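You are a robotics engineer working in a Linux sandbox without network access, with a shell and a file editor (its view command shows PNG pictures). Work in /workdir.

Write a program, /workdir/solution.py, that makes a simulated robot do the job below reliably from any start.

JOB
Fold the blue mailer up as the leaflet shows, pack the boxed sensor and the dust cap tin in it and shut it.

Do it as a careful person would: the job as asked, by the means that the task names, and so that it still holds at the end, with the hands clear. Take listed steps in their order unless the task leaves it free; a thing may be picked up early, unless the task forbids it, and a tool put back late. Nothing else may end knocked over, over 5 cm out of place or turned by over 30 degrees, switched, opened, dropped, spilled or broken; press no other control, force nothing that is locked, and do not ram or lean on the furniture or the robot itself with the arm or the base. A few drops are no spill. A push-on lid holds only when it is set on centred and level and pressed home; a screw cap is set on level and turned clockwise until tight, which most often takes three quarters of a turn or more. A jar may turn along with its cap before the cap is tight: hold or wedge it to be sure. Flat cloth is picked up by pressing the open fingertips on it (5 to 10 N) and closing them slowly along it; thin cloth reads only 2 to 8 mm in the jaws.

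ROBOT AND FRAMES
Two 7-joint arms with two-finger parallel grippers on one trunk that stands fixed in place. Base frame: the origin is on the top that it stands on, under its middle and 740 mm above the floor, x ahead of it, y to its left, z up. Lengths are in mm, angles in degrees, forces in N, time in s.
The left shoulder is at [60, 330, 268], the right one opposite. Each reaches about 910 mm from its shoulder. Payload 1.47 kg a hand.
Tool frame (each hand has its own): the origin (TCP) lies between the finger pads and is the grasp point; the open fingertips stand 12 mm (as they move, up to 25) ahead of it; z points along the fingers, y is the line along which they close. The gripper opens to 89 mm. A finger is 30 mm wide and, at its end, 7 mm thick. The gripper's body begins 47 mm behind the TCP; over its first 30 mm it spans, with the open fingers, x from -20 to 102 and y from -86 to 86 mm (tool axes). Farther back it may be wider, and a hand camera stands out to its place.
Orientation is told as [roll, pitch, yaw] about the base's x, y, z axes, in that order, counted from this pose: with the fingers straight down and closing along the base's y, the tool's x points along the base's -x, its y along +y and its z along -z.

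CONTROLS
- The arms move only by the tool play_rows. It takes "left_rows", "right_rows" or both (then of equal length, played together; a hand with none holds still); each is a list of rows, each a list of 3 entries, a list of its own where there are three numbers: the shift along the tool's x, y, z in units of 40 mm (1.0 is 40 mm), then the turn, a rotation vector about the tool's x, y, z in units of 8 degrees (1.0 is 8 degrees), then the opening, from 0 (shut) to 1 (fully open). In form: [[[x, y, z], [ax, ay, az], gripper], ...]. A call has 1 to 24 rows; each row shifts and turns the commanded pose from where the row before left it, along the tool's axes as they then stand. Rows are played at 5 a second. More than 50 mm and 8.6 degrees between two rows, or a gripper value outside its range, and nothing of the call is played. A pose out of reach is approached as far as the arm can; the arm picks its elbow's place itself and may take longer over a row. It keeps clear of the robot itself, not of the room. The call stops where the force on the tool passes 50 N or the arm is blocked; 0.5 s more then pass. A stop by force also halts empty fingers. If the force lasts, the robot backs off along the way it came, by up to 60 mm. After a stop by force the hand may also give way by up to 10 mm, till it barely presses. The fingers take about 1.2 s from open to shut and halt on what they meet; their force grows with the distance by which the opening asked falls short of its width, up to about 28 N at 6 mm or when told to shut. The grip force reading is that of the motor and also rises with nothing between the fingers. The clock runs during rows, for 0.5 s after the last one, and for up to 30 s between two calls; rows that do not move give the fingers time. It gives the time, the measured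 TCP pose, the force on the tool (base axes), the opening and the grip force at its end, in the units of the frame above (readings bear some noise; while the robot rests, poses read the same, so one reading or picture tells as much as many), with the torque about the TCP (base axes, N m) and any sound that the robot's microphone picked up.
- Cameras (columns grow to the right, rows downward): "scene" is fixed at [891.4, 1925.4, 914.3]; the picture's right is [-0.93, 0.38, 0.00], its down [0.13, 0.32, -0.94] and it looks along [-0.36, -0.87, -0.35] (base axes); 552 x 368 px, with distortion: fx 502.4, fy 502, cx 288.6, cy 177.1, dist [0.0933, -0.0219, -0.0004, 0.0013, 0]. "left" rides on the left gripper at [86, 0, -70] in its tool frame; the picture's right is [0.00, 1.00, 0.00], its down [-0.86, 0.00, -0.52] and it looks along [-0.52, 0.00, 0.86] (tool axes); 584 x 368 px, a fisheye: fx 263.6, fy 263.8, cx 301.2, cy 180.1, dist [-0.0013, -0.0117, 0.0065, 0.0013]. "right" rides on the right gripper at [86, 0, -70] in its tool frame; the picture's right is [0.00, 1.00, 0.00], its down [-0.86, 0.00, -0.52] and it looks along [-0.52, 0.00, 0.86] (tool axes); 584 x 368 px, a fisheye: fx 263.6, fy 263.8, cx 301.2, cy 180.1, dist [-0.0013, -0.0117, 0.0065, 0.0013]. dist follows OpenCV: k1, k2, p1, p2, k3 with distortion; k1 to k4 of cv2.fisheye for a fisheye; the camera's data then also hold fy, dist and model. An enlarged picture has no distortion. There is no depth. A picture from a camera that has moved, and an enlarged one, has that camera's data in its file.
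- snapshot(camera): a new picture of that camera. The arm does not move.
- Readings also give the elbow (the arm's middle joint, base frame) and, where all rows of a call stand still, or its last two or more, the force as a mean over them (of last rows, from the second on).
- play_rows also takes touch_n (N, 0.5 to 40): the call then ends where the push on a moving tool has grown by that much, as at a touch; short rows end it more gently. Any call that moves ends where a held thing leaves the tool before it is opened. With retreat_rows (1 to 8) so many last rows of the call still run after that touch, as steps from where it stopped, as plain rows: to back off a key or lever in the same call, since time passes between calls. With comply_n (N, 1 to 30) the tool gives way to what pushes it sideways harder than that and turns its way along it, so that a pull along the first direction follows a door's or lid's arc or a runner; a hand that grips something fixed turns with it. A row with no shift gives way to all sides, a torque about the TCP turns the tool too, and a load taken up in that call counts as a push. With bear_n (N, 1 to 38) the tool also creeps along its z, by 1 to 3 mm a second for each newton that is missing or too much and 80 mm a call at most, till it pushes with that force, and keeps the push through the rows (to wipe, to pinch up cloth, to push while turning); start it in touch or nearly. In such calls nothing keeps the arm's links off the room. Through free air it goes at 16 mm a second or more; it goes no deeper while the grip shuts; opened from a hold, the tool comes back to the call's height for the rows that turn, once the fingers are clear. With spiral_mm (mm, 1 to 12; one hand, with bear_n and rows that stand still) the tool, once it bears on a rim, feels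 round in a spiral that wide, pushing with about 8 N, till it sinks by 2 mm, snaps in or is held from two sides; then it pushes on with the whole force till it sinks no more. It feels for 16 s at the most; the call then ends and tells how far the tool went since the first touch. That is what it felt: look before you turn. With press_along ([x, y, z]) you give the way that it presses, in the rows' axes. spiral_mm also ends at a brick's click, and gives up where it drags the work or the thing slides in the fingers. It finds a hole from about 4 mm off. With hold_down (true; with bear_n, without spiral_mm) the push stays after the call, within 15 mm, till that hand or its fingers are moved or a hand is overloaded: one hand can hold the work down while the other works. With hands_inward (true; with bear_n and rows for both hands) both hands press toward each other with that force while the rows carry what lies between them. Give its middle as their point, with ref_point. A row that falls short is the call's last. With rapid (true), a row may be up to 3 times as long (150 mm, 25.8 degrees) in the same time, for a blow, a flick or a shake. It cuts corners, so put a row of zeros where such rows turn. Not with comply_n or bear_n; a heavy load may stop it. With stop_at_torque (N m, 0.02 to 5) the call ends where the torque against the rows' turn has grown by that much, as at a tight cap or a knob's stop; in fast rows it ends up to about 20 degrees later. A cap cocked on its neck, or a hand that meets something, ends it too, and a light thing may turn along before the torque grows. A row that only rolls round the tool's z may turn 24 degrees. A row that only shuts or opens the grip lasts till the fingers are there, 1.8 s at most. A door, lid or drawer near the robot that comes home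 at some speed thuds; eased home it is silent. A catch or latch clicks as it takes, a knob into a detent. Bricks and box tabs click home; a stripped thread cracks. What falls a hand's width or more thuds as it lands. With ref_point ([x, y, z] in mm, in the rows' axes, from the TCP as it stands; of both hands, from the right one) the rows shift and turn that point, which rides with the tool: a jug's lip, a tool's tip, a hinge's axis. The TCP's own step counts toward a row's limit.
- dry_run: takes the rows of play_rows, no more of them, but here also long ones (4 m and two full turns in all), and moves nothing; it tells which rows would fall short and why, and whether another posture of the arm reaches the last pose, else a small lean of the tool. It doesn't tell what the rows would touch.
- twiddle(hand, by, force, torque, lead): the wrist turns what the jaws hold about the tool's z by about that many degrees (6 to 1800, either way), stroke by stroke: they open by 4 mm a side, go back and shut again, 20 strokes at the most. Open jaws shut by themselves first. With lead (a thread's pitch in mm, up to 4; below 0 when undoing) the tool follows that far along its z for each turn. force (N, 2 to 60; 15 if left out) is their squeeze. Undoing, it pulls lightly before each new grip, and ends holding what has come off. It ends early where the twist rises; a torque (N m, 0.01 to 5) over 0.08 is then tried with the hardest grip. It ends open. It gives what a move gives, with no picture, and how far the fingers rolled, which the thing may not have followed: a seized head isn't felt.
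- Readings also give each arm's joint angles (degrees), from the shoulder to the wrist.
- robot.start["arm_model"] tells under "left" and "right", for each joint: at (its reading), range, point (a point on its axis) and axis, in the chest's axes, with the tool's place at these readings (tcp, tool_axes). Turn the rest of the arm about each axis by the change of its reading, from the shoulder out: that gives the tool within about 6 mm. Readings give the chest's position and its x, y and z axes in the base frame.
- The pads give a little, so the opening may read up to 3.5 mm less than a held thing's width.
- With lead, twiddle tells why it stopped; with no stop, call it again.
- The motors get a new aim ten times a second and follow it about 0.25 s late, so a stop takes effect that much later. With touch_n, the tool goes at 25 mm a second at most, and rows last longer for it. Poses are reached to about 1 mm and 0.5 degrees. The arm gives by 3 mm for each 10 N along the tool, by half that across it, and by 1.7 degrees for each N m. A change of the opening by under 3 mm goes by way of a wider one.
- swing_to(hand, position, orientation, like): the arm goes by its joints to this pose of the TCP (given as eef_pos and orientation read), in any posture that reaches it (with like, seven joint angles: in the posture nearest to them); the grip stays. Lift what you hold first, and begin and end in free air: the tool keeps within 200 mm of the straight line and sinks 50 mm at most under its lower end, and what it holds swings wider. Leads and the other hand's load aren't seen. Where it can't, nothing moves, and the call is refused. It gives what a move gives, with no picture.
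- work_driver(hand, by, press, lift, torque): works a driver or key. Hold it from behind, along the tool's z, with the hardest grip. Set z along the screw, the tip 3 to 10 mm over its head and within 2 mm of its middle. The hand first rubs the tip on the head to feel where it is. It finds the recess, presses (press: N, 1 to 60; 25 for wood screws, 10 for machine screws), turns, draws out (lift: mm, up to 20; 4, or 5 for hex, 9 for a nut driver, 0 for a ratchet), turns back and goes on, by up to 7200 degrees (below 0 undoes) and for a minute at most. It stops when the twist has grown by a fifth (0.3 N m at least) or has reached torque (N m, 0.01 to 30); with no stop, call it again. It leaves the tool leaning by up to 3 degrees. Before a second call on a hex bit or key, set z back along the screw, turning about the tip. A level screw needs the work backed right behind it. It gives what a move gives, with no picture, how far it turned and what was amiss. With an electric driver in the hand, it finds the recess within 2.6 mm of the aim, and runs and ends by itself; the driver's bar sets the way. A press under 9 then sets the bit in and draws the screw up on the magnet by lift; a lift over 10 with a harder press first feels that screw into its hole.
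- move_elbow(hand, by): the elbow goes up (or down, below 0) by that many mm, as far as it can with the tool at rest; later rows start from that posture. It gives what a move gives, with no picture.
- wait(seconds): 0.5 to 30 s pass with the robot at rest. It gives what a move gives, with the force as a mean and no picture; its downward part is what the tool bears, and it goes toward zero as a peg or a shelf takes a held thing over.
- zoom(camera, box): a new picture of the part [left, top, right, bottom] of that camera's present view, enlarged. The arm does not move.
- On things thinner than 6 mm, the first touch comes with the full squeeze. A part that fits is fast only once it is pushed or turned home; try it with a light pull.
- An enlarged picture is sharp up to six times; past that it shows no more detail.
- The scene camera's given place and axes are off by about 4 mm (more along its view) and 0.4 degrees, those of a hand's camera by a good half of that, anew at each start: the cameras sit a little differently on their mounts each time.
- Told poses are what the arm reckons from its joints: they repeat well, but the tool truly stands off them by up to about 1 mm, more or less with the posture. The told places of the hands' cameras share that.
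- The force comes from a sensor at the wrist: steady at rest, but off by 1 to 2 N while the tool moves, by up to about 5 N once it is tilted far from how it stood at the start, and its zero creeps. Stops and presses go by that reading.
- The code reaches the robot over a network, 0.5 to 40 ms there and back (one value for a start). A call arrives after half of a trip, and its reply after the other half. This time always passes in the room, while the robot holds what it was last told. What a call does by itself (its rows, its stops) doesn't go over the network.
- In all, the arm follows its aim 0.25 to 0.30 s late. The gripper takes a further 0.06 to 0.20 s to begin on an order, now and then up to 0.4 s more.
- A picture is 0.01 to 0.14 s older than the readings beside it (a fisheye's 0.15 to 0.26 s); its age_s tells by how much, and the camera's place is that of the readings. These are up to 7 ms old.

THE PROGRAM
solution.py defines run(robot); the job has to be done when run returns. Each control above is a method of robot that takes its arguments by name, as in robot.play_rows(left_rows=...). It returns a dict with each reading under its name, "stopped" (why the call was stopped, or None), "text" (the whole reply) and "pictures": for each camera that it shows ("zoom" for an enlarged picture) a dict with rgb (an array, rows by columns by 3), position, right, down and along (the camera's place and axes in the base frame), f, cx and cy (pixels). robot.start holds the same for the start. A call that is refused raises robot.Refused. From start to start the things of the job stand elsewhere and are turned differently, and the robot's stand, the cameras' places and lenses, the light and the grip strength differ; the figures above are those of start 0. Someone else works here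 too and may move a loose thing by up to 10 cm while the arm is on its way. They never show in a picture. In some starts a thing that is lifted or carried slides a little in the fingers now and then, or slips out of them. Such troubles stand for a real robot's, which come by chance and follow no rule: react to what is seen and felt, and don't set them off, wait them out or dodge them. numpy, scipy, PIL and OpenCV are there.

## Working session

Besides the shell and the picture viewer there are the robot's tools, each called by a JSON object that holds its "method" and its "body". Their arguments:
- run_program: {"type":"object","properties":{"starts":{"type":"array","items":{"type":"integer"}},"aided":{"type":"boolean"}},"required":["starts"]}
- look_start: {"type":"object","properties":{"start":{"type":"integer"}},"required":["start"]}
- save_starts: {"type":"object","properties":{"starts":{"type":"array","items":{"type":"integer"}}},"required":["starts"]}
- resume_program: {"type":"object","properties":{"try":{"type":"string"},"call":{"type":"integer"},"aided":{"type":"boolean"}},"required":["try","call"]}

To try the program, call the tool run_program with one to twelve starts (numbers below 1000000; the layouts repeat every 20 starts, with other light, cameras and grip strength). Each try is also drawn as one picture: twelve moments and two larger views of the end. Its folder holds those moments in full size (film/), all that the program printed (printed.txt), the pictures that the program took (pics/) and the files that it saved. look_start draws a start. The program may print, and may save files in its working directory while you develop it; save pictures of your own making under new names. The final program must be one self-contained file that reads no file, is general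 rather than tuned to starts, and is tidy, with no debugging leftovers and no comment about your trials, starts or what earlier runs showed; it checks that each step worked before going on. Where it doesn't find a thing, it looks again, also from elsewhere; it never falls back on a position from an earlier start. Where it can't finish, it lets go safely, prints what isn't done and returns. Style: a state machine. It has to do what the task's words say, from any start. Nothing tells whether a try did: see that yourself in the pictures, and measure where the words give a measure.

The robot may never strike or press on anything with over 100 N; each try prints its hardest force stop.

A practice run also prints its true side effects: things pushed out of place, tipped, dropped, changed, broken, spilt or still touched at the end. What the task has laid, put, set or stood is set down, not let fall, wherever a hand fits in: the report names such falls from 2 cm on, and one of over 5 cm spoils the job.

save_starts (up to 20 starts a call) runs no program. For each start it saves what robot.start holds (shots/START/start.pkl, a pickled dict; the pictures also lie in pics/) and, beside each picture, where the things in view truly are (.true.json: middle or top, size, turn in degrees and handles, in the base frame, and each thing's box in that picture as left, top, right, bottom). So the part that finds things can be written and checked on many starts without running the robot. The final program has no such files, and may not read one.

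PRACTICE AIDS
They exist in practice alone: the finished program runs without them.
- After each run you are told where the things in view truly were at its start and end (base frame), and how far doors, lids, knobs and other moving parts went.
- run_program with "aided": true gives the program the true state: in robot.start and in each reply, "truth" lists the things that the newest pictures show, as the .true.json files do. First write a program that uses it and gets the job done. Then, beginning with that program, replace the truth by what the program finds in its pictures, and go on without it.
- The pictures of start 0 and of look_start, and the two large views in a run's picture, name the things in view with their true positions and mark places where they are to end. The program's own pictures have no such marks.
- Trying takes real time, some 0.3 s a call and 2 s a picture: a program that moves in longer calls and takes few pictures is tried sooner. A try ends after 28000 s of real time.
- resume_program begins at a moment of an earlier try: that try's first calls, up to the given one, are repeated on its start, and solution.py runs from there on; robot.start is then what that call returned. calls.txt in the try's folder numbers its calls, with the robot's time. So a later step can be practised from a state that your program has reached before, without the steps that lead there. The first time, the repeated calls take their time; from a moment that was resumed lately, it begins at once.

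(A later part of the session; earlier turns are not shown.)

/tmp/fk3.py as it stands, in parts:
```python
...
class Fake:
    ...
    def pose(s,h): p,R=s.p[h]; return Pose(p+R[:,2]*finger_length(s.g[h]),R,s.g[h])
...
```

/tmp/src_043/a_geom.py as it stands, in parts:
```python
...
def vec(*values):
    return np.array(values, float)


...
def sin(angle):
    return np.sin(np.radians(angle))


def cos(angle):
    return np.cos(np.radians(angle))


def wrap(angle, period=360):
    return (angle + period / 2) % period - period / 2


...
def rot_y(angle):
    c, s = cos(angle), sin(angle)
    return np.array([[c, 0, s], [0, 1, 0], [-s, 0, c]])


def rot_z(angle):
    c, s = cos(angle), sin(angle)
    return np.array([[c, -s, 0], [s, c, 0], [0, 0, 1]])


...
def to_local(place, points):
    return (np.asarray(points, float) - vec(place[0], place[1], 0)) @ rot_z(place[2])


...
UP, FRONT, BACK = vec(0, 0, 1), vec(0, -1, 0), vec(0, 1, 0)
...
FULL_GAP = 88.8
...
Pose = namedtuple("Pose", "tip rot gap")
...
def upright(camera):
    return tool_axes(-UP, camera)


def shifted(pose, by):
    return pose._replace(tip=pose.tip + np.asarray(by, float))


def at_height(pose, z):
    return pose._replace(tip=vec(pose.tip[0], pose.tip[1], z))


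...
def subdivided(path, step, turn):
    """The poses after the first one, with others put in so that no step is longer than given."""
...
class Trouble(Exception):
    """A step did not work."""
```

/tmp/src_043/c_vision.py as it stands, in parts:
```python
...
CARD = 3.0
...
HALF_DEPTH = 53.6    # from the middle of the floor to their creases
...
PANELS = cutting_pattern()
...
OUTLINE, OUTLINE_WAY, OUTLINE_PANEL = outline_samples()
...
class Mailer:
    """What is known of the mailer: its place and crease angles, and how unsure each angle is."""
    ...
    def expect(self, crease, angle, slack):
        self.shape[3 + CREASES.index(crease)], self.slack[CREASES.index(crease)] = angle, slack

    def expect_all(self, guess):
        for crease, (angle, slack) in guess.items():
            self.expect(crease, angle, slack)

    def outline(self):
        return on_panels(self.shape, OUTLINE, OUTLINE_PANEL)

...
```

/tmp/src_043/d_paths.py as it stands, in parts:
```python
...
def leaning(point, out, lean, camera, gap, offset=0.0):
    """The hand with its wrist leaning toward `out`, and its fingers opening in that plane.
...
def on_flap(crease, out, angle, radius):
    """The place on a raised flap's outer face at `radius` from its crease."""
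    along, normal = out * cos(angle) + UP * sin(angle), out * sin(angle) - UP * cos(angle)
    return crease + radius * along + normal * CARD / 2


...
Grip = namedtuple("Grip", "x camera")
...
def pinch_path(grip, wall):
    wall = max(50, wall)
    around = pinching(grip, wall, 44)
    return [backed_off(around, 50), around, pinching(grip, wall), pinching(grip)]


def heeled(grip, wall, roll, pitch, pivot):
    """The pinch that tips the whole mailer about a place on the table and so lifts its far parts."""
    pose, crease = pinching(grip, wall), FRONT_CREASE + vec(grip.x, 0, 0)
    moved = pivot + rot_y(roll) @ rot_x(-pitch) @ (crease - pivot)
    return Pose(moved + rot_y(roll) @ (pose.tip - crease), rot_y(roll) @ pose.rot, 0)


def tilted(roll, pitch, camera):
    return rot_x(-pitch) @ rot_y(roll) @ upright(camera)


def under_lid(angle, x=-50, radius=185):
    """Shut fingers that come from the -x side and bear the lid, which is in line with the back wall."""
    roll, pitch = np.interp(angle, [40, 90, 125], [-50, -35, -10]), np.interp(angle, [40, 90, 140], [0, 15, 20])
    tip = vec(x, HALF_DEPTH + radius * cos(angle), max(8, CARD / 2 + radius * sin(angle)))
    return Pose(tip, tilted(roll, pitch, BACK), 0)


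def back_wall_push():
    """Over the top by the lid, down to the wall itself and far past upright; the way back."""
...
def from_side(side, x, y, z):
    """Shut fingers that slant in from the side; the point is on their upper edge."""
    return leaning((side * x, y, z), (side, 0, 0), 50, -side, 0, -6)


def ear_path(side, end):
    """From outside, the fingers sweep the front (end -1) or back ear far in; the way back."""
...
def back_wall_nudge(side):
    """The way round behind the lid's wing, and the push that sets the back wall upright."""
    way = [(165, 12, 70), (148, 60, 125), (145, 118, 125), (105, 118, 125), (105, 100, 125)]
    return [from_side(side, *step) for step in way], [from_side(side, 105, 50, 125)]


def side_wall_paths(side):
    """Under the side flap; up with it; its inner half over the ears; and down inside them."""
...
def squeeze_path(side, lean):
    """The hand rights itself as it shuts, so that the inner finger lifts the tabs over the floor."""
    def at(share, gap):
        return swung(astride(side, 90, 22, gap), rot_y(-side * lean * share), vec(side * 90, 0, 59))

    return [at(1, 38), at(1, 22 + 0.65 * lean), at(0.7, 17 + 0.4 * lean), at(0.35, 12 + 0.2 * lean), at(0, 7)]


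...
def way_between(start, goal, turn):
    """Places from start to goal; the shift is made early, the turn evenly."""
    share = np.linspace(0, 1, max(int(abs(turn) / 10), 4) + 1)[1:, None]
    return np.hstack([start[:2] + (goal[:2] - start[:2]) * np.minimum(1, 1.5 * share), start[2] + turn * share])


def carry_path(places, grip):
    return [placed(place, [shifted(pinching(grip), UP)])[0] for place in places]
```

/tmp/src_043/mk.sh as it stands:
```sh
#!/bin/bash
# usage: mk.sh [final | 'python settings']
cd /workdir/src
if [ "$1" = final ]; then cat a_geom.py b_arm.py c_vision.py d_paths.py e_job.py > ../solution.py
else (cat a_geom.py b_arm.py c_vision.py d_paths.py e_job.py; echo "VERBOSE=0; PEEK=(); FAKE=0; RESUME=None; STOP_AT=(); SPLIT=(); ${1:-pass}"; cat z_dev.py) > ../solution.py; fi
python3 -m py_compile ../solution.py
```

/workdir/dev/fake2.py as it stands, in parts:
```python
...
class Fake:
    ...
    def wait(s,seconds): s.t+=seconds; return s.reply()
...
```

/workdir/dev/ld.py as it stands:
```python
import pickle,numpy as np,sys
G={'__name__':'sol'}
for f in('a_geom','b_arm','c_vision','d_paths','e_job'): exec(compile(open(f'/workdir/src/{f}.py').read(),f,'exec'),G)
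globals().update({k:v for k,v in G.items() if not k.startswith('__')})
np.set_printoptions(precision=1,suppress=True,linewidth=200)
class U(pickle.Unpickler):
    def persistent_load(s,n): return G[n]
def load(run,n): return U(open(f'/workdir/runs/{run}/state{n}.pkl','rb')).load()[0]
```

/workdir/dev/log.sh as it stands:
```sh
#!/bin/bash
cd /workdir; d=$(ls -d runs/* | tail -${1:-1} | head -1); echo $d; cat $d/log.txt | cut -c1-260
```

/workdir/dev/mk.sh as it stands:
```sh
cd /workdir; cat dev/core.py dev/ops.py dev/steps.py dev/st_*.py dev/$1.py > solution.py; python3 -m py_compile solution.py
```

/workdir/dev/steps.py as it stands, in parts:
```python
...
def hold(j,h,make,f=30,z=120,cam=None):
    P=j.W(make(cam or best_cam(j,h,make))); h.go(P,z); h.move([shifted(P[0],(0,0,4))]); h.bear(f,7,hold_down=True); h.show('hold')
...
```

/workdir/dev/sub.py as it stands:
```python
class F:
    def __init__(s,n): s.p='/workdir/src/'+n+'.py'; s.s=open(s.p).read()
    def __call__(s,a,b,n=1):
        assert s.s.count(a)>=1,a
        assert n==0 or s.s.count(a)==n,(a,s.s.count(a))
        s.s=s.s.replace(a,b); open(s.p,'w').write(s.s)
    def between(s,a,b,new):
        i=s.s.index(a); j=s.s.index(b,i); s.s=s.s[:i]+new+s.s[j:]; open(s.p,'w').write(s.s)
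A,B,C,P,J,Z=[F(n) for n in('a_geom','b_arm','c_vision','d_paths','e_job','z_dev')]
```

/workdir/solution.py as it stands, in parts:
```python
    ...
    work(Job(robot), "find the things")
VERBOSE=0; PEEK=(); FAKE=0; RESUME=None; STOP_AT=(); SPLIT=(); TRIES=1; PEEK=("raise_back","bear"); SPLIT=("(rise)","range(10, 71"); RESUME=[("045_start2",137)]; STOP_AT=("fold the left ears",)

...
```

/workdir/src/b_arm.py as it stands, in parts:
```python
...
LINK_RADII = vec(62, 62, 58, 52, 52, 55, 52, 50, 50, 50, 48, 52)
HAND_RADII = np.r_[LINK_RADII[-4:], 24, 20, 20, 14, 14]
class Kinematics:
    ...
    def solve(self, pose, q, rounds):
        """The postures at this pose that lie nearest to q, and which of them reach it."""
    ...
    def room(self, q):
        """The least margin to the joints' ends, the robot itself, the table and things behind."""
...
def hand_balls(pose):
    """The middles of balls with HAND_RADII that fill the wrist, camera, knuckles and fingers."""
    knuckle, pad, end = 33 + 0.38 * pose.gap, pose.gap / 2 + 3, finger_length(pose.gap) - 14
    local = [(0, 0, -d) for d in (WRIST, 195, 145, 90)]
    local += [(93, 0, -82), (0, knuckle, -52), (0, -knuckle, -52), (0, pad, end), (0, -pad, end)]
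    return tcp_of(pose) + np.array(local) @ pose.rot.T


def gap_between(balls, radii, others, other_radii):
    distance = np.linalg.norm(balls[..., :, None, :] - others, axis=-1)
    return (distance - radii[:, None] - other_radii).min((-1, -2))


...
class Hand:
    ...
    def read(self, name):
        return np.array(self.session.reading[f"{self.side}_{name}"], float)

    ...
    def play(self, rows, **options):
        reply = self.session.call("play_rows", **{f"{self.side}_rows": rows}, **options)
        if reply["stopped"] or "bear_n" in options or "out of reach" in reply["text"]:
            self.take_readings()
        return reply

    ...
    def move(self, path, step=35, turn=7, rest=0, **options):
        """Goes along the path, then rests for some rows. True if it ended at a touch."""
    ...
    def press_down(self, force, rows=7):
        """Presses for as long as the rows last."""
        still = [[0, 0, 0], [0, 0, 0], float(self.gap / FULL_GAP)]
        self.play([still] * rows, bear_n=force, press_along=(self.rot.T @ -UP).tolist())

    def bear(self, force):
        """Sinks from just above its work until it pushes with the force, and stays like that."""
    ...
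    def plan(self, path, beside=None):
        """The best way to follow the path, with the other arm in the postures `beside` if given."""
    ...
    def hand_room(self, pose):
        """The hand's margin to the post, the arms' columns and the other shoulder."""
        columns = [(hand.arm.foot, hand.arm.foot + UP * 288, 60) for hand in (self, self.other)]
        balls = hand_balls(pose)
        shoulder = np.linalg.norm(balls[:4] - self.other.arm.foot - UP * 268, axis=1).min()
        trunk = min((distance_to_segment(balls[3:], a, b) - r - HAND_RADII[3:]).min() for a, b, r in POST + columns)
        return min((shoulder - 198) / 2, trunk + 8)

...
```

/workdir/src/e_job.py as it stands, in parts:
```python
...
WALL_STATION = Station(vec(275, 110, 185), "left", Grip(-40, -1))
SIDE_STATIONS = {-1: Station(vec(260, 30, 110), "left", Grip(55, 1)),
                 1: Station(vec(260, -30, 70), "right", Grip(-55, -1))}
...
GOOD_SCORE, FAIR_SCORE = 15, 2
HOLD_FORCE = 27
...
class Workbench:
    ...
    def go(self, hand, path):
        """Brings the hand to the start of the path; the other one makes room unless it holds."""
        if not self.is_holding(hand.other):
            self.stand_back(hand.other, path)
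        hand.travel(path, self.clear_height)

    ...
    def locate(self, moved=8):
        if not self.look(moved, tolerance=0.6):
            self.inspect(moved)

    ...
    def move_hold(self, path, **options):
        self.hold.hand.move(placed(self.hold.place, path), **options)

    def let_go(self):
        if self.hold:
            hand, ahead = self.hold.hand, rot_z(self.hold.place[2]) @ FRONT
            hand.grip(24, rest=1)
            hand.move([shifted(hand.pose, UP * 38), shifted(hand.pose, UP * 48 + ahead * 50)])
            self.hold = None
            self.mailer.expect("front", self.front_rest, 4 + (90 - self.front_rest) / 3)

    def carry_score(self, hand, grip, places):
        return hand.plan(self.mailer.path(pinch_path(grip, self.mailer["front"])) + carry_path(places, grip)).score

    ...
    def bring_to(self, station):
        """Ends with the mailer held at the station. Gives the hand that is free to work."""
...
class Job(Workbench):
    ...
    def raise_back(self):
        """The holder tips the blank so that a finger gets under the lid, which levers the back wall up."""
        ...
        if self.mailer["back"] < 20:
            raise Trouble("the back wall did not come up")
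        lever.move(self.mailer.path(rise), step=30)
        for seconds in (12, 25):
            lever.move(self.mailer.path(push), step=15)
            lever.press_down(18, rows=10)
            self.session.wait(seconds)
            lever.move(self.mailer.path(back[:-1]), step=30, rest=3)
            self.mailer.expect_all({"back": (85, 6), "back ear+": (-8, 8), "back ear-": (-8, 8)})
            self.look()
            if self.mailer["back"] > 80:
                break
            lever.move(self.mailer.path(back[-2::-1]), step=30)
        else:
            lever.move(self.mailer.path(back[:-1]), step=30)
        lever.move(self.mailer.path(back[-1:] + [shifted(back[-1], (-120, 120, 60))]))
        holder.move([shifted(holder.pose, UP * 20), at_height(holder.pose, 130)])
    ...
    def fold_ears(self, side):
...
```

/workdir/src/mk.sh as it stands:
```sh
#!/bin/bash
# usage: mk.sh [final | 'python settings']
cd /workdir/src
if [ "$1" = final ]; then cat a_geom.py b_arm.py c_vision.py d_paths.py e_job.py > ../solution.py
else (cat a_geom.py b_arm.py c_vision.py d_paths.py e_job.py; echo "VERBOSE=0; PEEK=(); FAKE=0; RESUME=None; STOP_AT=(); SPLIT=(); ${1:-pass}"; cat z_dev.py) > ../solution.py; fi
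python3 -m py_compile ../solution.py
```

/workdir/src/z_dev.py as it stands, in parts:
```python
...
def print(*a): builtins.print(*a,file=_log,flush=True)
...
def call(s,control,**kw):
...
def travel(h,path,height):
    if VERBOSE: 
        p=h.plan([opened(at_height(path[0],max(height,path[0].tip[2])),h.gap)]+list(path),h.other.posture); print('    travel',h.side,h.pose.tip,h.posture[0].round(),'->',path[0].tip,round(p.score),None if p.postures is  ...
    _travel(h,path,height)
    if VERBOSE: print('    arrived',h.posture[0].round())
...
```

View /tmp/a.png

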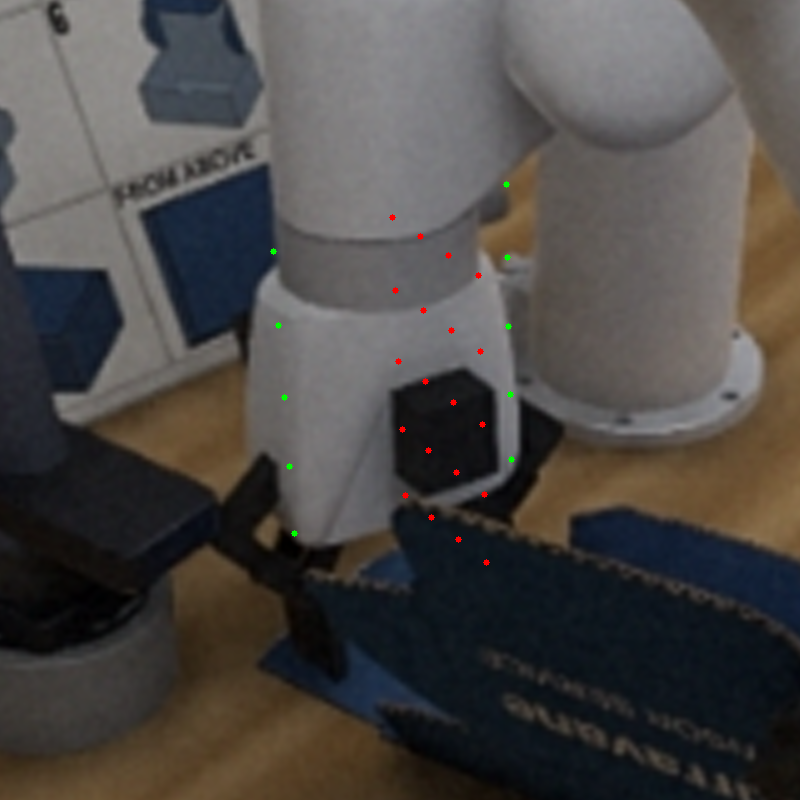

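```bash
cd /workdir && cat > /tmp/t3.py <<'EOF'
exec(open('/workdir/dev/ld.py').read())
job=load('045_start7',189)
st=SIDE_STATIONS[-1]
for place in (job.mailer.place,vec(275,110,185),vec(272,111,182),vec(274,118,179),vec(268,114,180)):
  for front in (87,80):
    job.mailer.shape[:3]=place; job.mailer.expect('front',front,3)
    short = wrap(st.place[2] - place[2])
    way=way_between(place, st.place, short)
    path=job.mailer.path(pinch_path(st.grip, job.mailer["front"])) + carry_path(way, st.grip)
    p=job.left.plan(path)
    print(place,front,round(p.score,1),[round(job.left.hand_room(q)) for q in path][:5], None if p.postures is None else (job.left.arm.room(p.postures).round()[:8],p.postures[0].round()))
job=load('045_start7',224); print(job.right.posture,job.left.posture, job.mailer.place)
for r,n in (('045_start5',None),('045_start9',None),('045_start8',None),('045_start11',None)):
    import re
    n=int(re.search(r'lock the left wall call(\d+)',open(f'/workdir/runs/{r}/log.txt').read()).group(1))
    j=load(r,n); print(r,j.right.posture,j.left.posture)
behind,nudge=map(job.mailer.path,back_wall_nudge(-1))
q=job.right.posture
for p in subdivided([job.right.pose]+behind+nudge,35,7):
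    q,ok=job.right.arm.solve(p,q,12); print(to_local(job.mailer.place,p.tip).round(),q[0].round(),job.right.arm.room(q).round(),round(job.right.hand_room(p)))
EOF
python3 /tmp/t3.py; grep REACH runs/045_start7/log.txt
```

```text
[272.1 111.2 182.5] 87 1.0 [97, 99, 99, 106, 101] (array([18., 13., 13., 18., 22., 28., 34., 41.]), array([ 88., -64., -52., 172., -49.,  66., -97.]))
[272.1 111.2 182.5] 80 -9.2 [75, 83, 83, 106, 101] (array([ 6.,  3.,  3., 17., 22., 27., 34., 41.]), array([  74.,  -74.,  -53.,  178.,  -50.,   66., -106.]))
[275. 110. 185.] 87 1.9 [104, 107, 107, 114, 107] (array([19., 14., 14., 19., 23., 28., 34., 41.]), array([ 88., -63., -51., 172., -48.,  65., -94.]))
[275. 110. 185.] 80 -8.7 [82, 91, 91, 114, 107] (array([ 6.,  3.,  3., 18., 23., 28., 34., 40.]), array([  75.,  -73.,  -52.,  178.,  -50.,   64., -102.]))
[272. 111. 182.] 87 1.1 [96, 99, 98, 105, 101] (array([18., 13., 13., 18., 22., 28., 34., 41.]), array([ 88., -64., -52., 172., -49.,  66., -97.]))
[272. 111. 182.] 80 -9.0 [74, 83, 82, 105, 101] (array([ 6.,  3.,  3., 17., 22., 27., 34., 41.]), array([  74.,  -74.,  -53.,  178.,  -50.,   66., -106.]))
[274. 118. 179.] 87 0.3 [84, 87, 87, 93, 92] (array([18., 12., 12., 16., 22., 29., 38., 39.]), array([  85.,  -66.,  -52.,  172.,  -49.,   68., -103.]))
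[274. 118. 179.] 80 -8.7 [64, 72, 72, 93, 92] (array([ 7.,  3.,  3., 16., 22., 29., 37., 39.]), array([  72.,  -75.,  -54.,  177.,  -50.,   67., -112.]))
[268. 114. 180.] 87 -0.5 [88, 90, 90, 97, 94] (array([17., 12., 12., 16., 21., 27., 34., 41.]), array([  87.,  -66.,  -51.,  173.,  -49.,   68., -100.]))
[268. 114. 180.] 80 -10.3 [67, 74, 74, 97, 94] (array([ 6.,  2.,  2., 16., 21., 27., 33., 41.]), array([  73.,  -76.,  -53.,  178.,  -49.,   67., -110.]))
[[ 15.4   5.6  -5.  151.   64.7  57.7 -62.5]] [[ 74.2  -9.2 -30.9 157.9  -9.4  30.2 161.4]] [258.3  29.8 469.5]
045_start5 [[ 14.9   5.7  -5.  150.6  64.   57.9 -62.2]] [[ 127.7  -77.6  -83.4  150.5  -78.1   82.5 -151.6]]
045_start9 [[  1.1   5.9   9.  150.6  63.1  56.5 -61.8]] [[ 127.8  -77.2  -83.5  150.4  -78.    82.4 -151.6]]
045_start8 [[  1.4   6.4   9.2 149.9  62.7  56.8 -61.7]] [[ 127.5  -78.9  -83.2  150.8  -79.    83.6 -151.3]]
045_start11 [[  1.2   6.5   9.1 150.   62.6  57.2 -61.7]] [[ 127.9  -78.9  -83.4  150.4  -78.7   83.7 -151.4]]
[-161.   -1.   55.] [ 14.   2.  -6. 153.  62.  59. -61.] [55.] 204
[-169.   12.   65.] [ 13.  -2.  -7. 156.  59.  60. -60.] [51.] 191
[-163.   28.   84.] [ 13.  -9.  -7. 159.  57.  61. -56.] [43.] 176
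[-158.   44.  102.] [ 13. -17.  -7. 163.  54.  63. -52.] [37.] 160
[-152.   60.  120.] [ 12. -24.  -7. 166.  52.  65. -47.] [31.] 145
[-150.   89.  120.] [ 10. -32.  -7. 171.  49.  67. -46.] [20.] 116
[-149.  118.  120.] [  7. -42.  -8. 177.  45.  71. -43.] [9.] 88
[-129.  118.  120.] [ 11. -44.  -5. 178.  50.  69. -41.] [6.] 93
[-109.  118.  120.] [ 15. -45.  -1. 179.  55.  66. -38.] [4.] 100
[-109.  100.  120.] [ 16. -38.  -1. 175.  57.  64. -41.] [11.] 116
[-109.   75.  120.] [ 18. -30.  -1. 170.  59.  62. -43.] [21.] 140
[-109.   50.  120.] [ 18. -24.  -1. 166.  61.  60. -45.] [31.] 164
    REACH 364.9 lock_side/raise_side ["right hand out of reach, approached as far as the arm can: row 10 (row 10: the arm would meet the robot's body; short by 5.0 mm and 0.0 degrees)"] [array([ -8., -47.,  20., 177.,  64.,  81., -46.])] [array([ 191., -134.,  137.])]
```

```bash
cd /workdir && cat > /tmp/ed.py <<'EOF'
exec(open('/workdir/dev/sub.py').read())
B('''HAND_RADII = np.r_[LINK_RADII[-4:], 24, 20, 20, 14, 14]''','''HAND_RADII = np.r_[LINK_RADII[-4:], 24, 22, 20, 20, 14, 14]''')
B('''    local += [(93, 0, -82), (0, knuckle, -52), (0, -knuckle, -52), (0, pad, end), (0, -pad, end)]''',
  '''    local += [(93, 0, -82), (-32, 0, -127), (0, knuckle, -52), (0, -knuckle, -52), (0, pad, end), (0, -pad, end)]''')
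B('''    def press_down(self, force, rows=7):
        """Presses for as long as the rows last."""
        still = [[0, 0, 0], [0, 0, 0], float(self.gap / FULL_GAP)]
        self.play([still] * rows, bear_n=force, press_along=(self.rot.T @ -UP).tolist())
''','''    def press_down(self, force, rows=7, **options):
        still = [[0, 0, 0], [0, 0, 0], float(self.gap / FULL_GAP)]
        self.play([still] * rows, bear_n=force, press_along=(self.rot.T @ -UP).tolist(), **options)
''')
J('''shifted(press, UP * 4)]), rest=2)
        holder.bear(HOLD_FORCE)''','''shifted(press, UP * 4)]))
        holder.press_down(HOLD_FORCE, hold_down=True)''')
J('''holder.move([shifted(holder.pose, UP * 25), shifted(backed_off''','''holder.move([shifted(holder.pose, UP * 15), shifted(backed_off''')
J.between('''        hand.move(path[1:2])
        hand.press_down(10, rows=5)''','''        hand.move([at_height(hand.pose, 20)''','''        hand.move(path[1:2], rest=2)
        hand.bear(DRAG_FORCE)
        hand.move([at_height(path[2], hand.pose.tip[2])], step=8, turn=2)
''')
J('''HOLD_FORCE = 27
''','''HOLD_FORCE, DRAG_FORCE = 27, 12
''')
P.between('''def back_wall_push():''','''def from_side(''','''def back_wall_push():
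    """Down behind the half raised wall; on the wall itself to far past upright; the way back."""
    def on_wall(angle, radius, pitch):
        rot = tilted(-5, pitch, BACK)
        return Pose(on_flap(vec(0, HALF_DEPTH, CARD / 2), BACK, angle, radius) + rot[:, 0] * 16, rot, 0)

    behind = [(48, 185, 42), (50, 120, 44), (52, 60, 44)]
    push = [(70, 58, 35), (90, 56, 25), (110, 54, 20), (130, 52, 10), (140, 50, 5), (145, 50, 0)]
    return [[on_wall(*step) for step in part] for part in (behind, push, push[-3::-1])]


''')
EOF
python3 /tmp/ed.py; cat > /tmp/t4.py <<'EOF'
exec(open('/workdir/dev/ld.py').read())
job=load('045_start2',137); job.mailer.shape[:3]=WALL_STATION.place
m=Mailer(vec(0,0,0)); pts=[]
for b in range(30,150,5):
    m.expect_all({'back':(b,0),'lid':(10,0)}); o=m.outline(); sel=np.isin(OUTLINE_PANEL,[list(PANELS).index(n) for n in('wing+','back ear+','lid')])
    pts.append(o[sel]@rot_y(5).T)
pts=np.vstack(pts)
for x,y in ((183,-2),(195,0),(195,15)):
  for az in (-25,-60,-90):
    for gap in (0,62):
      out=[]
      for lean in (0,5,10):
        rot=rot_y(lean)@upright((cos(az),sin(az),0)); p=Pose(vec(x,y,3),rot,gap)
        cl=gap_between(hand_balls(p),HAND_RADII,pts,0)
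        path=job.mailer.path([at_height(p,110),p])
        out.append((round(float(cl)),round(job.left.plan(path).score)))
      print(x,y,az,gap,out)
behind,push,back=back_wall_push()
rise=[under_lid(a) for a in range(40,126,10)]
path=job.mailer.path([under_lid(0,-150),under_lid(0)]+rise+rise[::-1]+behind+push)
pl=job.right.plan(path); print(pl.score, job.right.arm.room(pl.postures).round(), [round(hand_balls(p)[4,2]) for p in behind])
EOF
python3 /tmp/t4.py
```

```text
183 -2 -25 0 [(-7, 13), (3, 14), (12, 17)]
183 -2 -25 62 [(-7, 13), (2, 14), (12, 15)]
183 -2 -60 0 [(-7, 14), (3, 15), (12, 17)]
183 -2 -60 62 [(-17, 14), (-13, 15), (-8, 12)]
183 -2 -90 0 [(-7, 14), (1, 15), (8, 18)]
183 -2 -90 62 [(-15, 14), (-15, 15), (-16, 18)]
195 0 -25 0 [(4, 13), (14, 15), (24, 12)]
195 0 -25 62 [(5, 13), (14, 10), (24, 4)]
195 0 -60 0 [(4, 15), (14, 13), (24, 9)]
195 0 -60 62 [(-8, 11), (-3, 8), (4, 5)]
195 0 -90 0 [(4, 14), (13, 16), (20, 16)]
195 0 -90 62 [(-13, 14), (-10, 16), (-4, 16)]
195 15 -25 0 [(4, 17), (14, 10), (24, 4)]
195 15 -25 62 [(4, 10), (14, 4), (24, -2)]
195 15 -60 0 [(4, 9), (14, 3), (24, -2)]
195 15 -60 62 [(-9, 1), (-3, -4), (4, -8)]
195 15 -90 0 [(4, 19), (13, 13), (20, 6)]
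195 15 -90 62 [(-11, 18), (-8, 13), (-3, 6)]
24.12275606985587 [63. 72. 73. 70. 66. 66. 65. 64. 63. 63. 60. 57. 53. 53. 57. 60. 63. 63. 64. 65. 66. 66. 72. 79. 83. 60. 39. 46. 58. 63. 69. 71. 47. 40. 34.] [144, 93, 48]
```

```bash
cd /workdir && cat > /tmp/ed.py <<'EOF'
exec(open('/workdir/dev/sub.py').read())
J.between('''    def raise_back(self):''','''    def fold_ears(self''','''    def raise_back(self):
        """A finger levers the back wall up by the lid, and then creases it from behind."""
        lever = self.bring_to(WALL_STATION)
        holder, angle = lever.other, self.mailer["back"]
        behind, push, back = map(self.mailer.path, back_wall_push())
        rise = self.mailer.path([under_lid(a) for a in range(40, 131, 10)])
        if angle < 30:
            self.start_back(lever, holder, rise + behind + push)
        else:
            self.let_go()
            self.go(lever, (rise if angle < 58 else []) + behind + push)
        flap = leaning((198, 0, CARD + 5), (1, 0, 0), 8, -1, 0)
        holder.travel(self.mailer.path([at_height(flap, 60), flap]), 110 if angle < 30 else self.clear_height)
        holder.move(self.mailer.path([flap]), rest=2)
        holder.bear(HOLD_FORCE)
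        if angle < 58:
            self.mailer.expect("back", 65, 15)
            lever.move(rise, step=15, rest=10)
            lever.move(rise[:0:-1])
        lever.move(behind)
        self.mailer.expect_all({"back": (85, 10), "lid": (3, 6), "back ear+": (-8, 8), "back ear-": (-8, 8)})
        lever.move(push, step=15)
        lever.press_down(18, rows=10)
        self.session.wait(25 if self.retry else 12)
        lever.move(back, step=30)
        lever.move([behind[1], shifted(behind[0], rot_z(self.mailer.place[2]) @ vec(-120, 60, 80))])
        holder.move([shifted(holder.pose, UP * 20), at_height(holder.pose, 130)])
        self.locate()
        if self.mailer["back"] < 76:
            raise Trouble("the back wall does not stay up")

    def start_back(self, lever, holder, later):
        """The holder tips the blank so that a finger gets under the lid, which is lifted part of the way."""
        grip = self.hold.grip
        entry = self.mailer.path([under_lid(0, -150), under_lid(0)])
        lift = self.mailer.path([under_lid(a) for a in range(10, 71, 10)])
        self.go(lever, entry + lift[:3] + later)
        tipping = [heeled(grip, 80, 17 * t, 11 * t, vec(60, 271, 0)) for t in (0, 0.3, 0.6, 1)]
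        self.move_hold(tipping)
        lever.move(entry[1:], rest=1)
        self.move_hold(tipping[2::-1])
        holder.grip(24, rest=0)
        self.hold = None
        self.mailer.expect_all({"front": (84, 6), "back": (15, 15)})
        floor = Pose(vec(0, 10, 8), upright((-1, 0, 0)), 0)
        holder.move(self.mailer.path([Pose(vec(grip.x, -66, 72), floor.rot, 24), shifted(floor, (-10, -25, 64)), floor]),
                    rest=2)
        holder.bear(HOLD_FORCE)
        lever.move(lift, step=9, rest=2)
        lever.move(lift[-3:1:-1])
        self.mailer.expect("back", 35, 10)
        holder.move([shifted(holder.pose, UP * 20)])

''')
J.between('''    def next_leg(self''','''    def bring_to(self''','''    def legs(self, station):
        """Carries toward the station, the better ones first: hand, grip, places, and whether it ends there."""
        start, holder = self.mailer.place, getattr(self, station.holder)
        short = wrap(station.place[2] - start[2])
        ways = [way_between(start, station.place, turn) for turn in (short, short - np.copysign(360, short))]
        for share, way in product((1, 0.75, 0.5, 0.25), ways):
            if share == 1:
                yield holder, station.grip, way, True
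            if np.linalg.norm(way[-1] - start) > 20:
                for hand, x, camera in product((holder, holder.other), (-45, 45), (-1, 1)):
                    yield hand, Grip(x, camera), way[:max(1, int(len(way) * share))], False

    def next_leg(self, station):
        best = (FAIR_SCORE, None)
        for hand, grip, places, last in self.legs(station):
            path = self.mailer.path(pinch_path(grip, self.mailer["front"])) + carry_path(places, grip)
            best = max(best, (hand.plan(path).score, (hand, grip, places, last)), key=first)
            if best[0] > 3 * FAIR_SCORE:
                break
        if best[1] is None:
            raise Trouble("neither hand can carry the mailer from where it is")
        return best[1]

''')
J.between('''    def carry_score(self''','''    def legs(self''','')
P('''way = [(165, 12, 70), (148, 60, 125), (145, 118, 125), (105, 118, 125), (105, 100, 125)]
    return [from_side(side, *step) for step in way], [from_side(side, 105, 50, 125)]''',
'''way = [(165, 12, 70), (148, 60, 110), (145, 110, 110), (105, 110, 110), (105, 96, 110)]
    return [from_side(side, *step) for step in way], [from_side(side, 105, 52, 110)]''')
EOF
python3 /tmp/ed.py; cat > /tmp/t5.py <<'EOF'
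exec(open('/workdir/dev/ld.py').read())
job=load('045_start7',189)
for side,cands in ((-1,[(260,30,110),(260,50,110),(260,65,110),(260,50,100),(260,50,120),(265,60,115)]),(1,[(260,-30,70),(260,-50,70)])):
  st=SIDE_STATIONS[side]; holder=getattr(job,st.holder); hand=holder.other
  for c in cands:
    job.mailer.shape[:3]=c; mp=job.mailer.path
    hp=holder.plan(mp(pinch_path(st.grip,88)+[heeled(st.grip,90,-side*7,0,vec(-side*216,0,0))]))
    b=hp.postures[-2:]
    ears=[p for e in (1,-1) for part in ear_path(side,e) for p in part]
    sw=sum(side_wall_paths(side),[])
    print(side,c,'hold',round(hp.score),'ears',round(hand.plan(mp(ears),b).score),'nudge',round(hand.plan(mp(sum(back_wall_nudge(side),[])),b).score),'side',round(hand.plan(mp(sw+squeeze_path(side,8)),b).score),'all',round(hand.plan(mp(ears+sum(back_wall_nudge(side),[])+sw),b).score))
EOF
python3 /tmp/t5.py;  V=1 python3 dev/fake2.py 7 2 1 2>&1 | grep -v "Gimbal\|swing left\|swing right"
```

```text
-1 (260, 30, 110) hold 24 ears 25 nudge 11 side -99 all 10
-1 (260, 50, 110) hold 24 ears 25 nudge 12 side -99 all 12
-1 (260, 65, 110) hold 25 ears 25 nudge 14 side -99 all 13
-1 (260, 50, 100) hold 25 ears -4 nudge -99 side -99 all -99
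-1 (260, 50, 120) hold 23 ears 25 nudge 25 side -99 all 14
-1 (265, 60, 115) hold 24 ears 25 nudge 25 side -99 all 14
1 (260, -30, 70) hold 24 ears 25 nudge 11 side -99 all 10
1 (260, -50, 70) hold 24 ears 25 nudge 12 side -99 all 12
#### start 7
== find the things t 38 cpu 0.4 [326. 239. 129.]
== make room t 74 cpu 0.4 [326. 239. 129.]
== raise the front wall t 114 cpu 0.3 [326. 239. 129.]
== set the front wall t 148 cpu 0.2 [275. 110. 185.]
Could not raise the back wall: the right hand cannot reach its work.
Could not raise the back wall: the right hand cannot reach its work.
Could not raise the back wall: the right hand cannot reach its work.
Not done: raise the back wall, fold the left ears, lock the left wall, fold the right ears, lock the right wall, pack the sensor, pack the tin, fold the right wing, fold the tuck flap, fold the left wing, check the flaps, shut the lid.
t 177 calls 151 swings 2 warns 0 cpu 2
#### start 2
== find the things t 33 cpu 0.3 [223. 203.  41.]
== make room t 71 cpu 0.3 [223. 203.  41.]
== raise the front wall t 132 cpu 1.1 [241.7 140.8  51. ]
== set the front wall t 171 cpu 0.2 [275. 110. 185.]
Could not raise the back wall: the right hand cannot reach its work.
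Could not raise the back wall: the right hand cannot reach its work.
Could not raise the back wall: the right hand cannot reach its work.
Not done: raise the back wall, fold the left ears, lock the left wall, fold the right ears, lock the right wall, pack the sensor, pack the tin, fold the right wing, fold the tuck flap, fold the left wing, check the flaps, shut the lid.
t 199 calls 168 swings 5 warns 0 cpu 2
#### start 1
== find the things t 38 cpu 0.4 [243. 254. -29.]
== make room t 73 cpu 0.3 [243. 254. -29.]
== raise the front wall t 117 cpu 0.6 [243. 254. -29.]
== set the front wall t 176 cpu 0.5 [ 275.  110. -175.]
Could not raise the back wall: the right hand cannot reach its work.
Could not raise the back wall: the right hand cannot reach its work.
Could not raise the back wall: the right hand cannot reach its work.
Not done: raise the back wall, fold the left ears, lock the left wall, fold the right ears, lock the right wall, pack the sensor, pack the tin, fold the right wing, fold the tuck flap, fold the left wing, check the flaps, shut the lid.
t 209 calls 175 swings 6 warns 0 cpu 2
```

```bash
cd /workdir && cat > /tmp/ed.py <<'EOF'
exec(open('/workdir/dev/sub.py').read())
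J('''self.start_back(lever, holder, rise + behind + push)''','''self.start_back(lever, holder, rise[:6] + behind)''')
J('''self.go(lever, (rise if angle < 58 else []) + behind + push)''','''self.go(lever, (rise[:6] if angle < 58 else []) + behind)''')
EOF
python3 /tmp/ed.py; V=1 python3 dev/fake2.py 7 2 1 2>&1 | grep -v "Gimbal\|swing left\|swing right\|^== \(f.* things\|make\|pack\|fold the [rlt].* [wf]\|check\)"; src/mk.sh 'TRIES=1; PEEK=("raise_back","start_back"); RESUME=[("045_start2",137)]; STOP_AT=("lock the left wall",)'
```

```text
#### start 7
== raise the front wall t 114 cpu 0.3 [326. 239. 129.]
== set the front wall t 148 cpu 0.2 [275. 110. 185.]
== raise the back wall t 221 cpu 0.3 [275. 110. 185.]
== fold the left ears t 288 cpu 0.6 [260.  30. 110.]
== lock the left wall t 326 cpu 0.2 [260.  30. 110.]
== fold the right ears t 374 cpu 0.4 [260. -30.  70.]
== lock the right wall t 405 cpu 0.1 [260. -30.  70.]
== shut the lid t 613 cpu 0.3 [270.  80. 120.]
The mailer is folded, packed and shut.
t 613 calls 418 swings 12 warns 0 cpu 4
#### start 2
== raise the front wall t 132 cpu 1.1 [241.7 140.8  51. ]
== set the front wall t 171 cpu 0.2 [275. 110. 185.]
== raise the back wall t 245 cpu 0.3 [275. 110. 185.]
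== fold the left ears t 313 cpu 0.5 [260.  30. 110.]
== lock the left wall t 351 cpu 0.2 [260.  30. 110.]
== fold the right ears t 399 cpu 0.4 [260. -30.  70.]
== lock the right wall t 430 cpu 0.1 [260. -30.  70.]
== shut the lid t 638 cpu 0.3 [270.  80. 120.]
The mailer is folded, packed and shut.
t 638 calls 436 swings 16 warns 0 cpu 5
#### start 1
== raise the front wall t 117 cpu 0.6 [243. 254. -29.]
== set the front wall t 176 cpu 0.5 [ 275.  110. -175.]
== raise the back wall t 249 cpu 0.4 [ 275.  110. -175.]
== fold the left ears t 316 cpu 0.6 [ 260.   30. -250.]
== lock the left wall t 354 cpu 0.2 [ 260.   30. -250.]
== fold the right ears t 401 cpu 0.5 [ 260.  -30. -290.]
== lock the right wall t 431 cpu 0.1 [ 260.  -30. -290.]
== shut the lid t 640 cpu 0.3 [ 270.   80. -240.]
The mailer is folded, packed and shut.
t 640 calls 439 swings 13 warns 0 cpu 5
```

{"method": "resume_program", "body": {"try": "045_start2", "call": 137, "aided": true}}

```text
start 2: the program ran to its end; ended at 363 s after 104 calls; force stops 0; side effects: mailer front is still touched; picture: runs/047_start2/film.png
truly, at the start (base frame, mm): blue mailer middle [223.0, 203.0, 2.0], turned 41.0 degrees; boxed sensor middle [146.0, -41.0, 10.0], turned 140.0 degrees; blue mailer inside top [221.0, 206.0, 3.0], turned 41.0 degrees; dust cap tin middle [209.0, -164.0, 9.0], turned -14.0 degrees; blue mailer right inner wall middle [364.0, 326.0, 2.0], turned to 0.0 degrees (shut 90.0, open 0.0); blue mailer right wall top middle [339.0, 304.0, 2.0], turned to 0.0 degrees (shut 90.0, open 0.0); blue mailer right back ear middle [251.0, 337.0, 2.0], turned to 0.0 degrees (shut 90.0, open 0.0); blue mailer right outer wall middle [313.0, 282.0, 2.0], turned to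 -0.0 degrees (shut 90.0, open 0.0); blue mailer right lid wing middle [189.0, 394.0, 2.0], turned to 0.0 degrees (shut 90.0, open 0.0); blue mailer right front ear middle [360.0, 213.0, 2.0], turned to -0.0 degrees (shut 90.0, open 0.0); blue mailer front wall middle [279.0, 140.0, 2.0], turned to 0.0 degrees (shut 90.0, open 0.0); blue mailer back wall middle [168.0, 267.0, 2.0], turned to -0.0 degrees (shut 90.0, open 0.0); blue mailer lid middle [114.0, 329.0, 2.0], turned to -0.0 degrees (shut 90.0, open 0.0); blue mailer left front ear middle [196.0, 70.0, 2.0], turned to -0.0 degrees (shut 90.0, open 0.0); blue mailer tuck flap middle [62.0, 388.0, 2.0], turned to -0.0 degrees (shut 90.0, open 0.0)
truly, at the end (base frame, mm): blue mailer middle [260.0, 31.0, 2.0], turned 110.0 degrees; boxed sensor middle [298.0, -280.0, 10.0], turned -180.0 degrees; blue mailer inside top [256.0, 30.0, 3.0], turned 110.0 degrees; blue mailer right front ear middle [276.0, 152.0, 31.0], turned to -7.6 degrees (shut 90.0, open 0.0); blue mailer front wall middle [310.0, 50.0, 32.0], turned to 90.0 degrees (shut 90.0, open 0.0); blue mailer left inner wall middle [324.0, -144.0, 2.0], turned to -0.1 degrees (shut 90.0, open 0.0); blue mailer left wall top middle [312.0, -112.0, 2.0], turned to -0.2 degrees (shut 90.0, open 0.0); blue mailer left outer wall middle [301.0, -81.0, 2.0], turned to 0.3 degrees (shut 90.0, open 0.0); blue mailer left front ear middle [317.0, -37.0, 31.0], turned to 93.8 degrees (shut 90.0, open 0.0); blue mailer right outer wall middle [219.0, 143.0, 2.0], turned to 0.1 degrees (shut 90.0, open 0.0); blue mailer left back ear middle [254.0, -63.0, 36.0], turned to 85.6 degrees (shut 90.0, open 0.0); blue mailer right wall top middle [207.0, 175.0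, 2.0], turned to -0.4 degrees (shut 90.0, open 0.0); blue mailer left lid wing middle [218.0, -90.0, 111.0], turned to 0.3 degrees (shut 90.0, open 0.0); blue mailer back wall middle [203.0, 10.0, 31.0], turned to 75.8 degrees (shut 90.0, open 0.0); blue mailer right back ear middle [161.0, 110.0, 28.0], turned to -13.0 degrees (shut 90.0, open 0.0); blue mailer right lid wing middle [150.0, 97.0, 112.0], turned to 0.8 degrees (shut 90.0, open 0.0)
truly, parts that move: blue mailer right inner wall turns from 90 (shut) to 0 (open) degrees: 0 at the start, 0 to 1.8 on the way, 0.4 at the end; blue mailer right wall top turns from 90 (shut) to 0 (open) degrees: 0 at the start, -0.5 to 3.1 on the way, -0.4 at the end; blue mailer right back ear turns from 90 (shut) to 0 (open) degrees: 0 at the start, -27.8 to 0 on the way, -13 at the end; blue mailer right outer wall turns from 90 (shut) to 0 (open) degrees: -0 at the start, -0.1 to 3.9 on the way, 0.1 at the end; blue mailer right lid wing turns from 90 (shut) to 0 (open) degrees: 0 at the start, 0 to 0.9 on the way, 0.8 at the end; blue mailer right front ear turns from 90 (shut) to 0 (open) degrees: -0 at the start, -7.7 to -0 on the way, -7.6 at the end; blue mailer front wall turns from 90 (shut) to 0 (open) degrees: 0 at the start, 0 to 90.3 on the way, 90 at the end; blue mailer back wall turns from 90 (shut) to 0 (open) degrees: -0 at the start, -0 to 147.9 on the way, 75.8 at the end
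```

```bash
cd /workdir && sh dev/log.sh 1
```

```text
runs/047_start2
== raise the back wall call137 t203.8 real7
   <.move(entry[1:], rest=1) F[-1. -1.  0.] O[ 1.  0. -0.] g0 z9> t212 [ 258.  103. -175.] tilt19 f71 fe+-8 fe--8
   <r.move(self.mailer.path([Pose F[1. 1. 1.] O[-1. -1. -0.] g0 z10> t218 [ 275.  110. -176.] tilt5 f86 b3 l2
   <r.bear(HOLD_FORCE) F[ 7. -6. 28.] O[-2. -1. -1.] g0 z2> t224 [ 275.  109. -176.] b8 l6
   <.move(lift, step=9, rest=2) F[-1. -0. -0.] O[ 7. -5. 27.] g0 z176> t231 [ 276.  109. -177.] b68 l9 t2
   <.move(lift[-3:1:-1]) F[-2. -1.  0.] O[ 6. -5. 26.] g0 z95> t232  b37 l2
   <r.move([shifted(holder.pose,  F[ 0.  0. -0.] O[-1. -1.  0.] g0 z12> t233 [ 275.  110. -177.] 
   <r.move(self.mailer.path([flap F[0. 0. 0.] O[-1. -1. -0.] g0 z8> t241 [ 275.  111. -177.] 
   <r.bear(HOLD_FORCE) F[-1. -9. 29.] O[-1. -1.  0.] g0 z3> t247 [ 274.  110. -177.] 
   <.move(rise, step=15, rest=10) F[-2. -0.  1.] O[-1. -9. 29.] g0 z144> t256 [ 273.  110. -177.] tilt9 l7 be+-5 o+4 t+3 i+2
   <.move(rise[:0:-1]) F[-1. -1.  1.] O[-1. -9. 29.] g0 z144> t259 [ 274.  110. -177.] b68 l1 be+-1 o+-0 t+-0
   <.move(behind) F[ 0. -1.  0.] O[-1. -9. 29.] g0 z37> t262  
   <.move(push, step=15) F[1. 5. 7.] O[-1. -9. 29.] g0 z34> t265 [ 274.  111. -176.] b138 be+-4 be--4
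   <.press_down(18, rows=10) F[ 4.  4. 16.] O[-1. -8. 29.] g0 z29> t267  b145 be+-19 be--19
   <.move(back, step=30) F[ 0. -1.  0.] O[-1. -8. 29.] g0 z38> t282  b88 be+-13 be--13
   <.move([behind[1], shifted(beh F[ 0. -1.  0.] O[-1. -8. 28.] g0 z200> t284  
   <r.move([shifted(holder.pose,  F[ 1.  0. -0.] O[ 0. -1.  0.] g0 z130> t286 [ 274.  111. -177.] 
  L1 t287 [274. 112. 184.] err[-0.2 -0.6  1. ] ag0.71 o69110 d0.4 f84/86 b87/88 fe+-3/-8 be+-10/-13 fe--7 be--17/-13
== fold the left ears call191 t286.6 real231
  L2 t288 [274. 112. 184.] err[-0.2 -0.8  1.1] ag0.68 o69090 d0.4 
  L3 t302 [276. 111. 183.] err[-2.4  0.6  0.1] ag0.88 o76413 d0.5 f90/86 fe--3/-8 be--12/-13
  L4 t314 [261.  31. 110.] err[-0.7 -2.4 -0.2] ag0.91 o83439 d0.5 f91/90 b87/85 be+-6
  L5 t318 [261.  31. 110.] err[-0.1 -1.7 -0. ] ag0.90 o62178 d0.4 f88/86 be+-13 fe--7/-8
  L6 t327 [261.  31. 110.] err[-1.  -1.7 -0. ] ag0.72 o71041 d0.4 
  L7 t335 [262.  31. 110.] err[-0.3 -1.8  0.1] ag0.78 o79816 d0.3 f91/90
  L8 t363 [259.  30. 110.] err[-0.3  0.8 -0.4] ag0.76 o124694 d0.2 b77/76 fe-90/94 be-90/86
== lock the left wall call241 t363.0 real423
end t 363.0 real 423
```

```bash
cd /workdir && src/mk.sh 'TRIES=1; PEEK=("drag","raise_front","lift_front_edge"); RESUME=[("045_start14",65)]; STOP_AT=("set the front wall",)'
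```

```text
(no output)
```

{"method": "resume_program", "body": {"try": "045_start14", "call": 65, "aided": true}}

```text
start 14: the program ran to its end; ended at 111 s after 21 calls; force stops 1, the hardest at 50 N; side effects: none; picture: runs/048_start14/film.png
truly, at the start (base frame, mm): blue mailer middle [147.0, 163.0, 2.0], turned 59.0 degrees; boxed sensor middle [189.0, -192.0, 10.0], turned 147.0 degrees; blue mailer inside top [144.0, 165.0, 3.0], turned 59.0 degrees; dust cap tin middle [99.0, 9.0, 12.0], turned 115.0 degrees; blue mailer front wall middle [219.0, 121.0, 2.0], turned to 0.0 degrees (shut 90.0, open 0.0); blue mailer right front ear middle [274.0, 214.0, 2.0], turned to -0.0 degrees (shut 90.0, open 0.0); blue mailer right inner wall middle [243.0, 323.0, 2.0], turned to 0.0 degrees (shut 90.0, open 0.0); blue mailer left front ear middle [163.0, 28.0, 2.0], turned to -0.0 degrees (shut 90.0, open 0.0); blue mailer right wall top middle [226.0, 295.0, 2.0], turned to 0.0 degrees (shut 90.0, open 0.0); blue mailer right outer wall middle [208.0, 266.0, 2.0], turned to -0.0 degrees (shut 90.0, open 0.0); blue mailer right back ear middle [132.0, 299.0, 2.0], turned to 0.0 degrees (shut 90.0, open 0.0); blue mailer left outer wall middle [86.0, 61.0, 2.0], turned to -0.0 degrees (shut 90.0, open 0.0); blue mailer left wall top middle [69.0, 32.0, 2.0], turned to 0.0 degrees (shut 90.0, open 0.0); blue mailer left inner wall middle [52.0, 4.0, 2.0], turned to 0.0 degrees (shut 90.0, open 0.0)
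truly, at the end (base frame, mm): blue mailer middle [170.0, 149.0, 2.0], turned 62.0 degrees; boxed sensor middle [298.0, -280.0, 10.0], turned 180.0 degrees; blue mailer inside top [166.0, 151.0, 3.0], turned 62.0 degrees; dust cap tin middle [287.0, -373.0, 9.0], turned 117.0 degrees; blue mailer front wall middle [244.0, 110.0, 2.0], turned to 0.3 degrees (shut 90.0, open 0.0); blue mailer left front ear middle [192.0, 15.0, 2.0], turned to 0.0 degrees (shut 90.0, open 0.0); blue mailer right front ear middle [293.0, 207.0, 2.0], turned to 0.0 degrees (shut 90.0, open 0.0); blue mailer left outer wall middle [114.0, 44.0, 2.0], turned to 0.2 degrees (shut 90.0, open 0.0); blue mailer right outer wall middle [225.0, 255.0, 2.0], turned to 0.1 degrees (shut 90.0, open 0.0); blue mailer left wall top middle [98.0, 14.0, 2.0], turned to -0.0 degrees (shut 90.0, open 0.0); blue mailer right wall top middle [241.0, 285.0, 2.0], turned to -0.0 degrees (shut 90.0, open 0.0); blue mailer back wall middle [95.0, 189.0, 2.0], turned to -0.0 degrees (shut 90.0, open 0.0); blue mailer left inner wall middle [83.0, -15.0, 2.0], turned to -0.0 degrees (shut 90.0, open 0.0); blue mailer right inner wall middle [257.0, 314.0, 2.0], turned to -0.0 degrees (shut 90.0, open 0.0); blue mailer left back ear middle [46.0, 92.0, 2.0], turned to 0.0 degrees (shut 90.0, open 0.0); blue mailer right back ear middle [147.0, 284.0, 2.0], turned to 0.0 degrees (shut 90.0, open 0.0)
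truly, parts that move: blue mailer front wall turns from 90 (shut) to 0 (open) degrees: 0 at the start, 0 to 0.3 on the way, 0.3 at the end; blue mailer right front ear turns from 90 (shut) to 0 (open) degrees: -0 at the start, -0 to -0 on the way, 0 at the end; blue mailer right inner wall turns from 90 (shut) to 0 (open) degrees: 0 at the start, 0 to 0 on the way, -0 at the end; blue mailer left front ear turns from 90 (shut) to 0 (open) degrees: -0 at the start, -0 to -0 on the way, 0 at the end; blue mailer right wall top turns from 90 (shut) to 0 (open) degrees: 0 at the start, 0 to 0 on the way, -0 at the end; blue mailer right outer wall turns from 90 (shut) to 0 (open) degrees: -0 at the start, -0 to 0.1 on the way, 0.1 at the end; blue mailer right back ear turns from 90 (shut) to 0 (open) degrees: 0 at the start, 0 to 0 on the way, 0 at the end; blue mailer left outer wall turns from 90 (shut) to 0 (open) degrees: -0 at the start, -0 to 0.3 on the way, 0.2 at the end
```

```bash
cd /workdir && sh dev/log.sh 1
```

```text
runs/048_start14
== raise the front wall call65 t88.8 real140
  L1 t90 [147. 165.  59.] err[1.6 0.4 0.1] ag0.96 o14626 d0.5 
  L2 t99 [145. 164.  59.] err[0.5 2.1 0.3] ag0.97 o114266 d0.3 
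   <move(path[1:2], rest=2) F[ 0.  0. -0.] O[-0.  0.  0.] g60 z11> t100 [147. 163.  59.] 
   <bear(DRAG_FORCE) F[ 2.  4. 11.] O[-0.  0. -0.] g61 z6> t104  
    STOP 105.7 stopped in row 7 (left hand): the force on the tool passed its limit a raise_front/drag
Could not raise the front wall: the left hand was stopped: stopped in row 7 (left hand): the force on the tool passed its limit at 50 N (the readings are from after the stop); the commanded pose is now the measured one.
Not done: raise the front wall, set the front wall, raise the back wall, fold the left ears, lock the left wall, fold the right ears, lock the right wall, pack the sensor, pack the tin, fold the right wing, fold the tuck flap, fold the left wing, check the fla
end t 111.0 real 187
```

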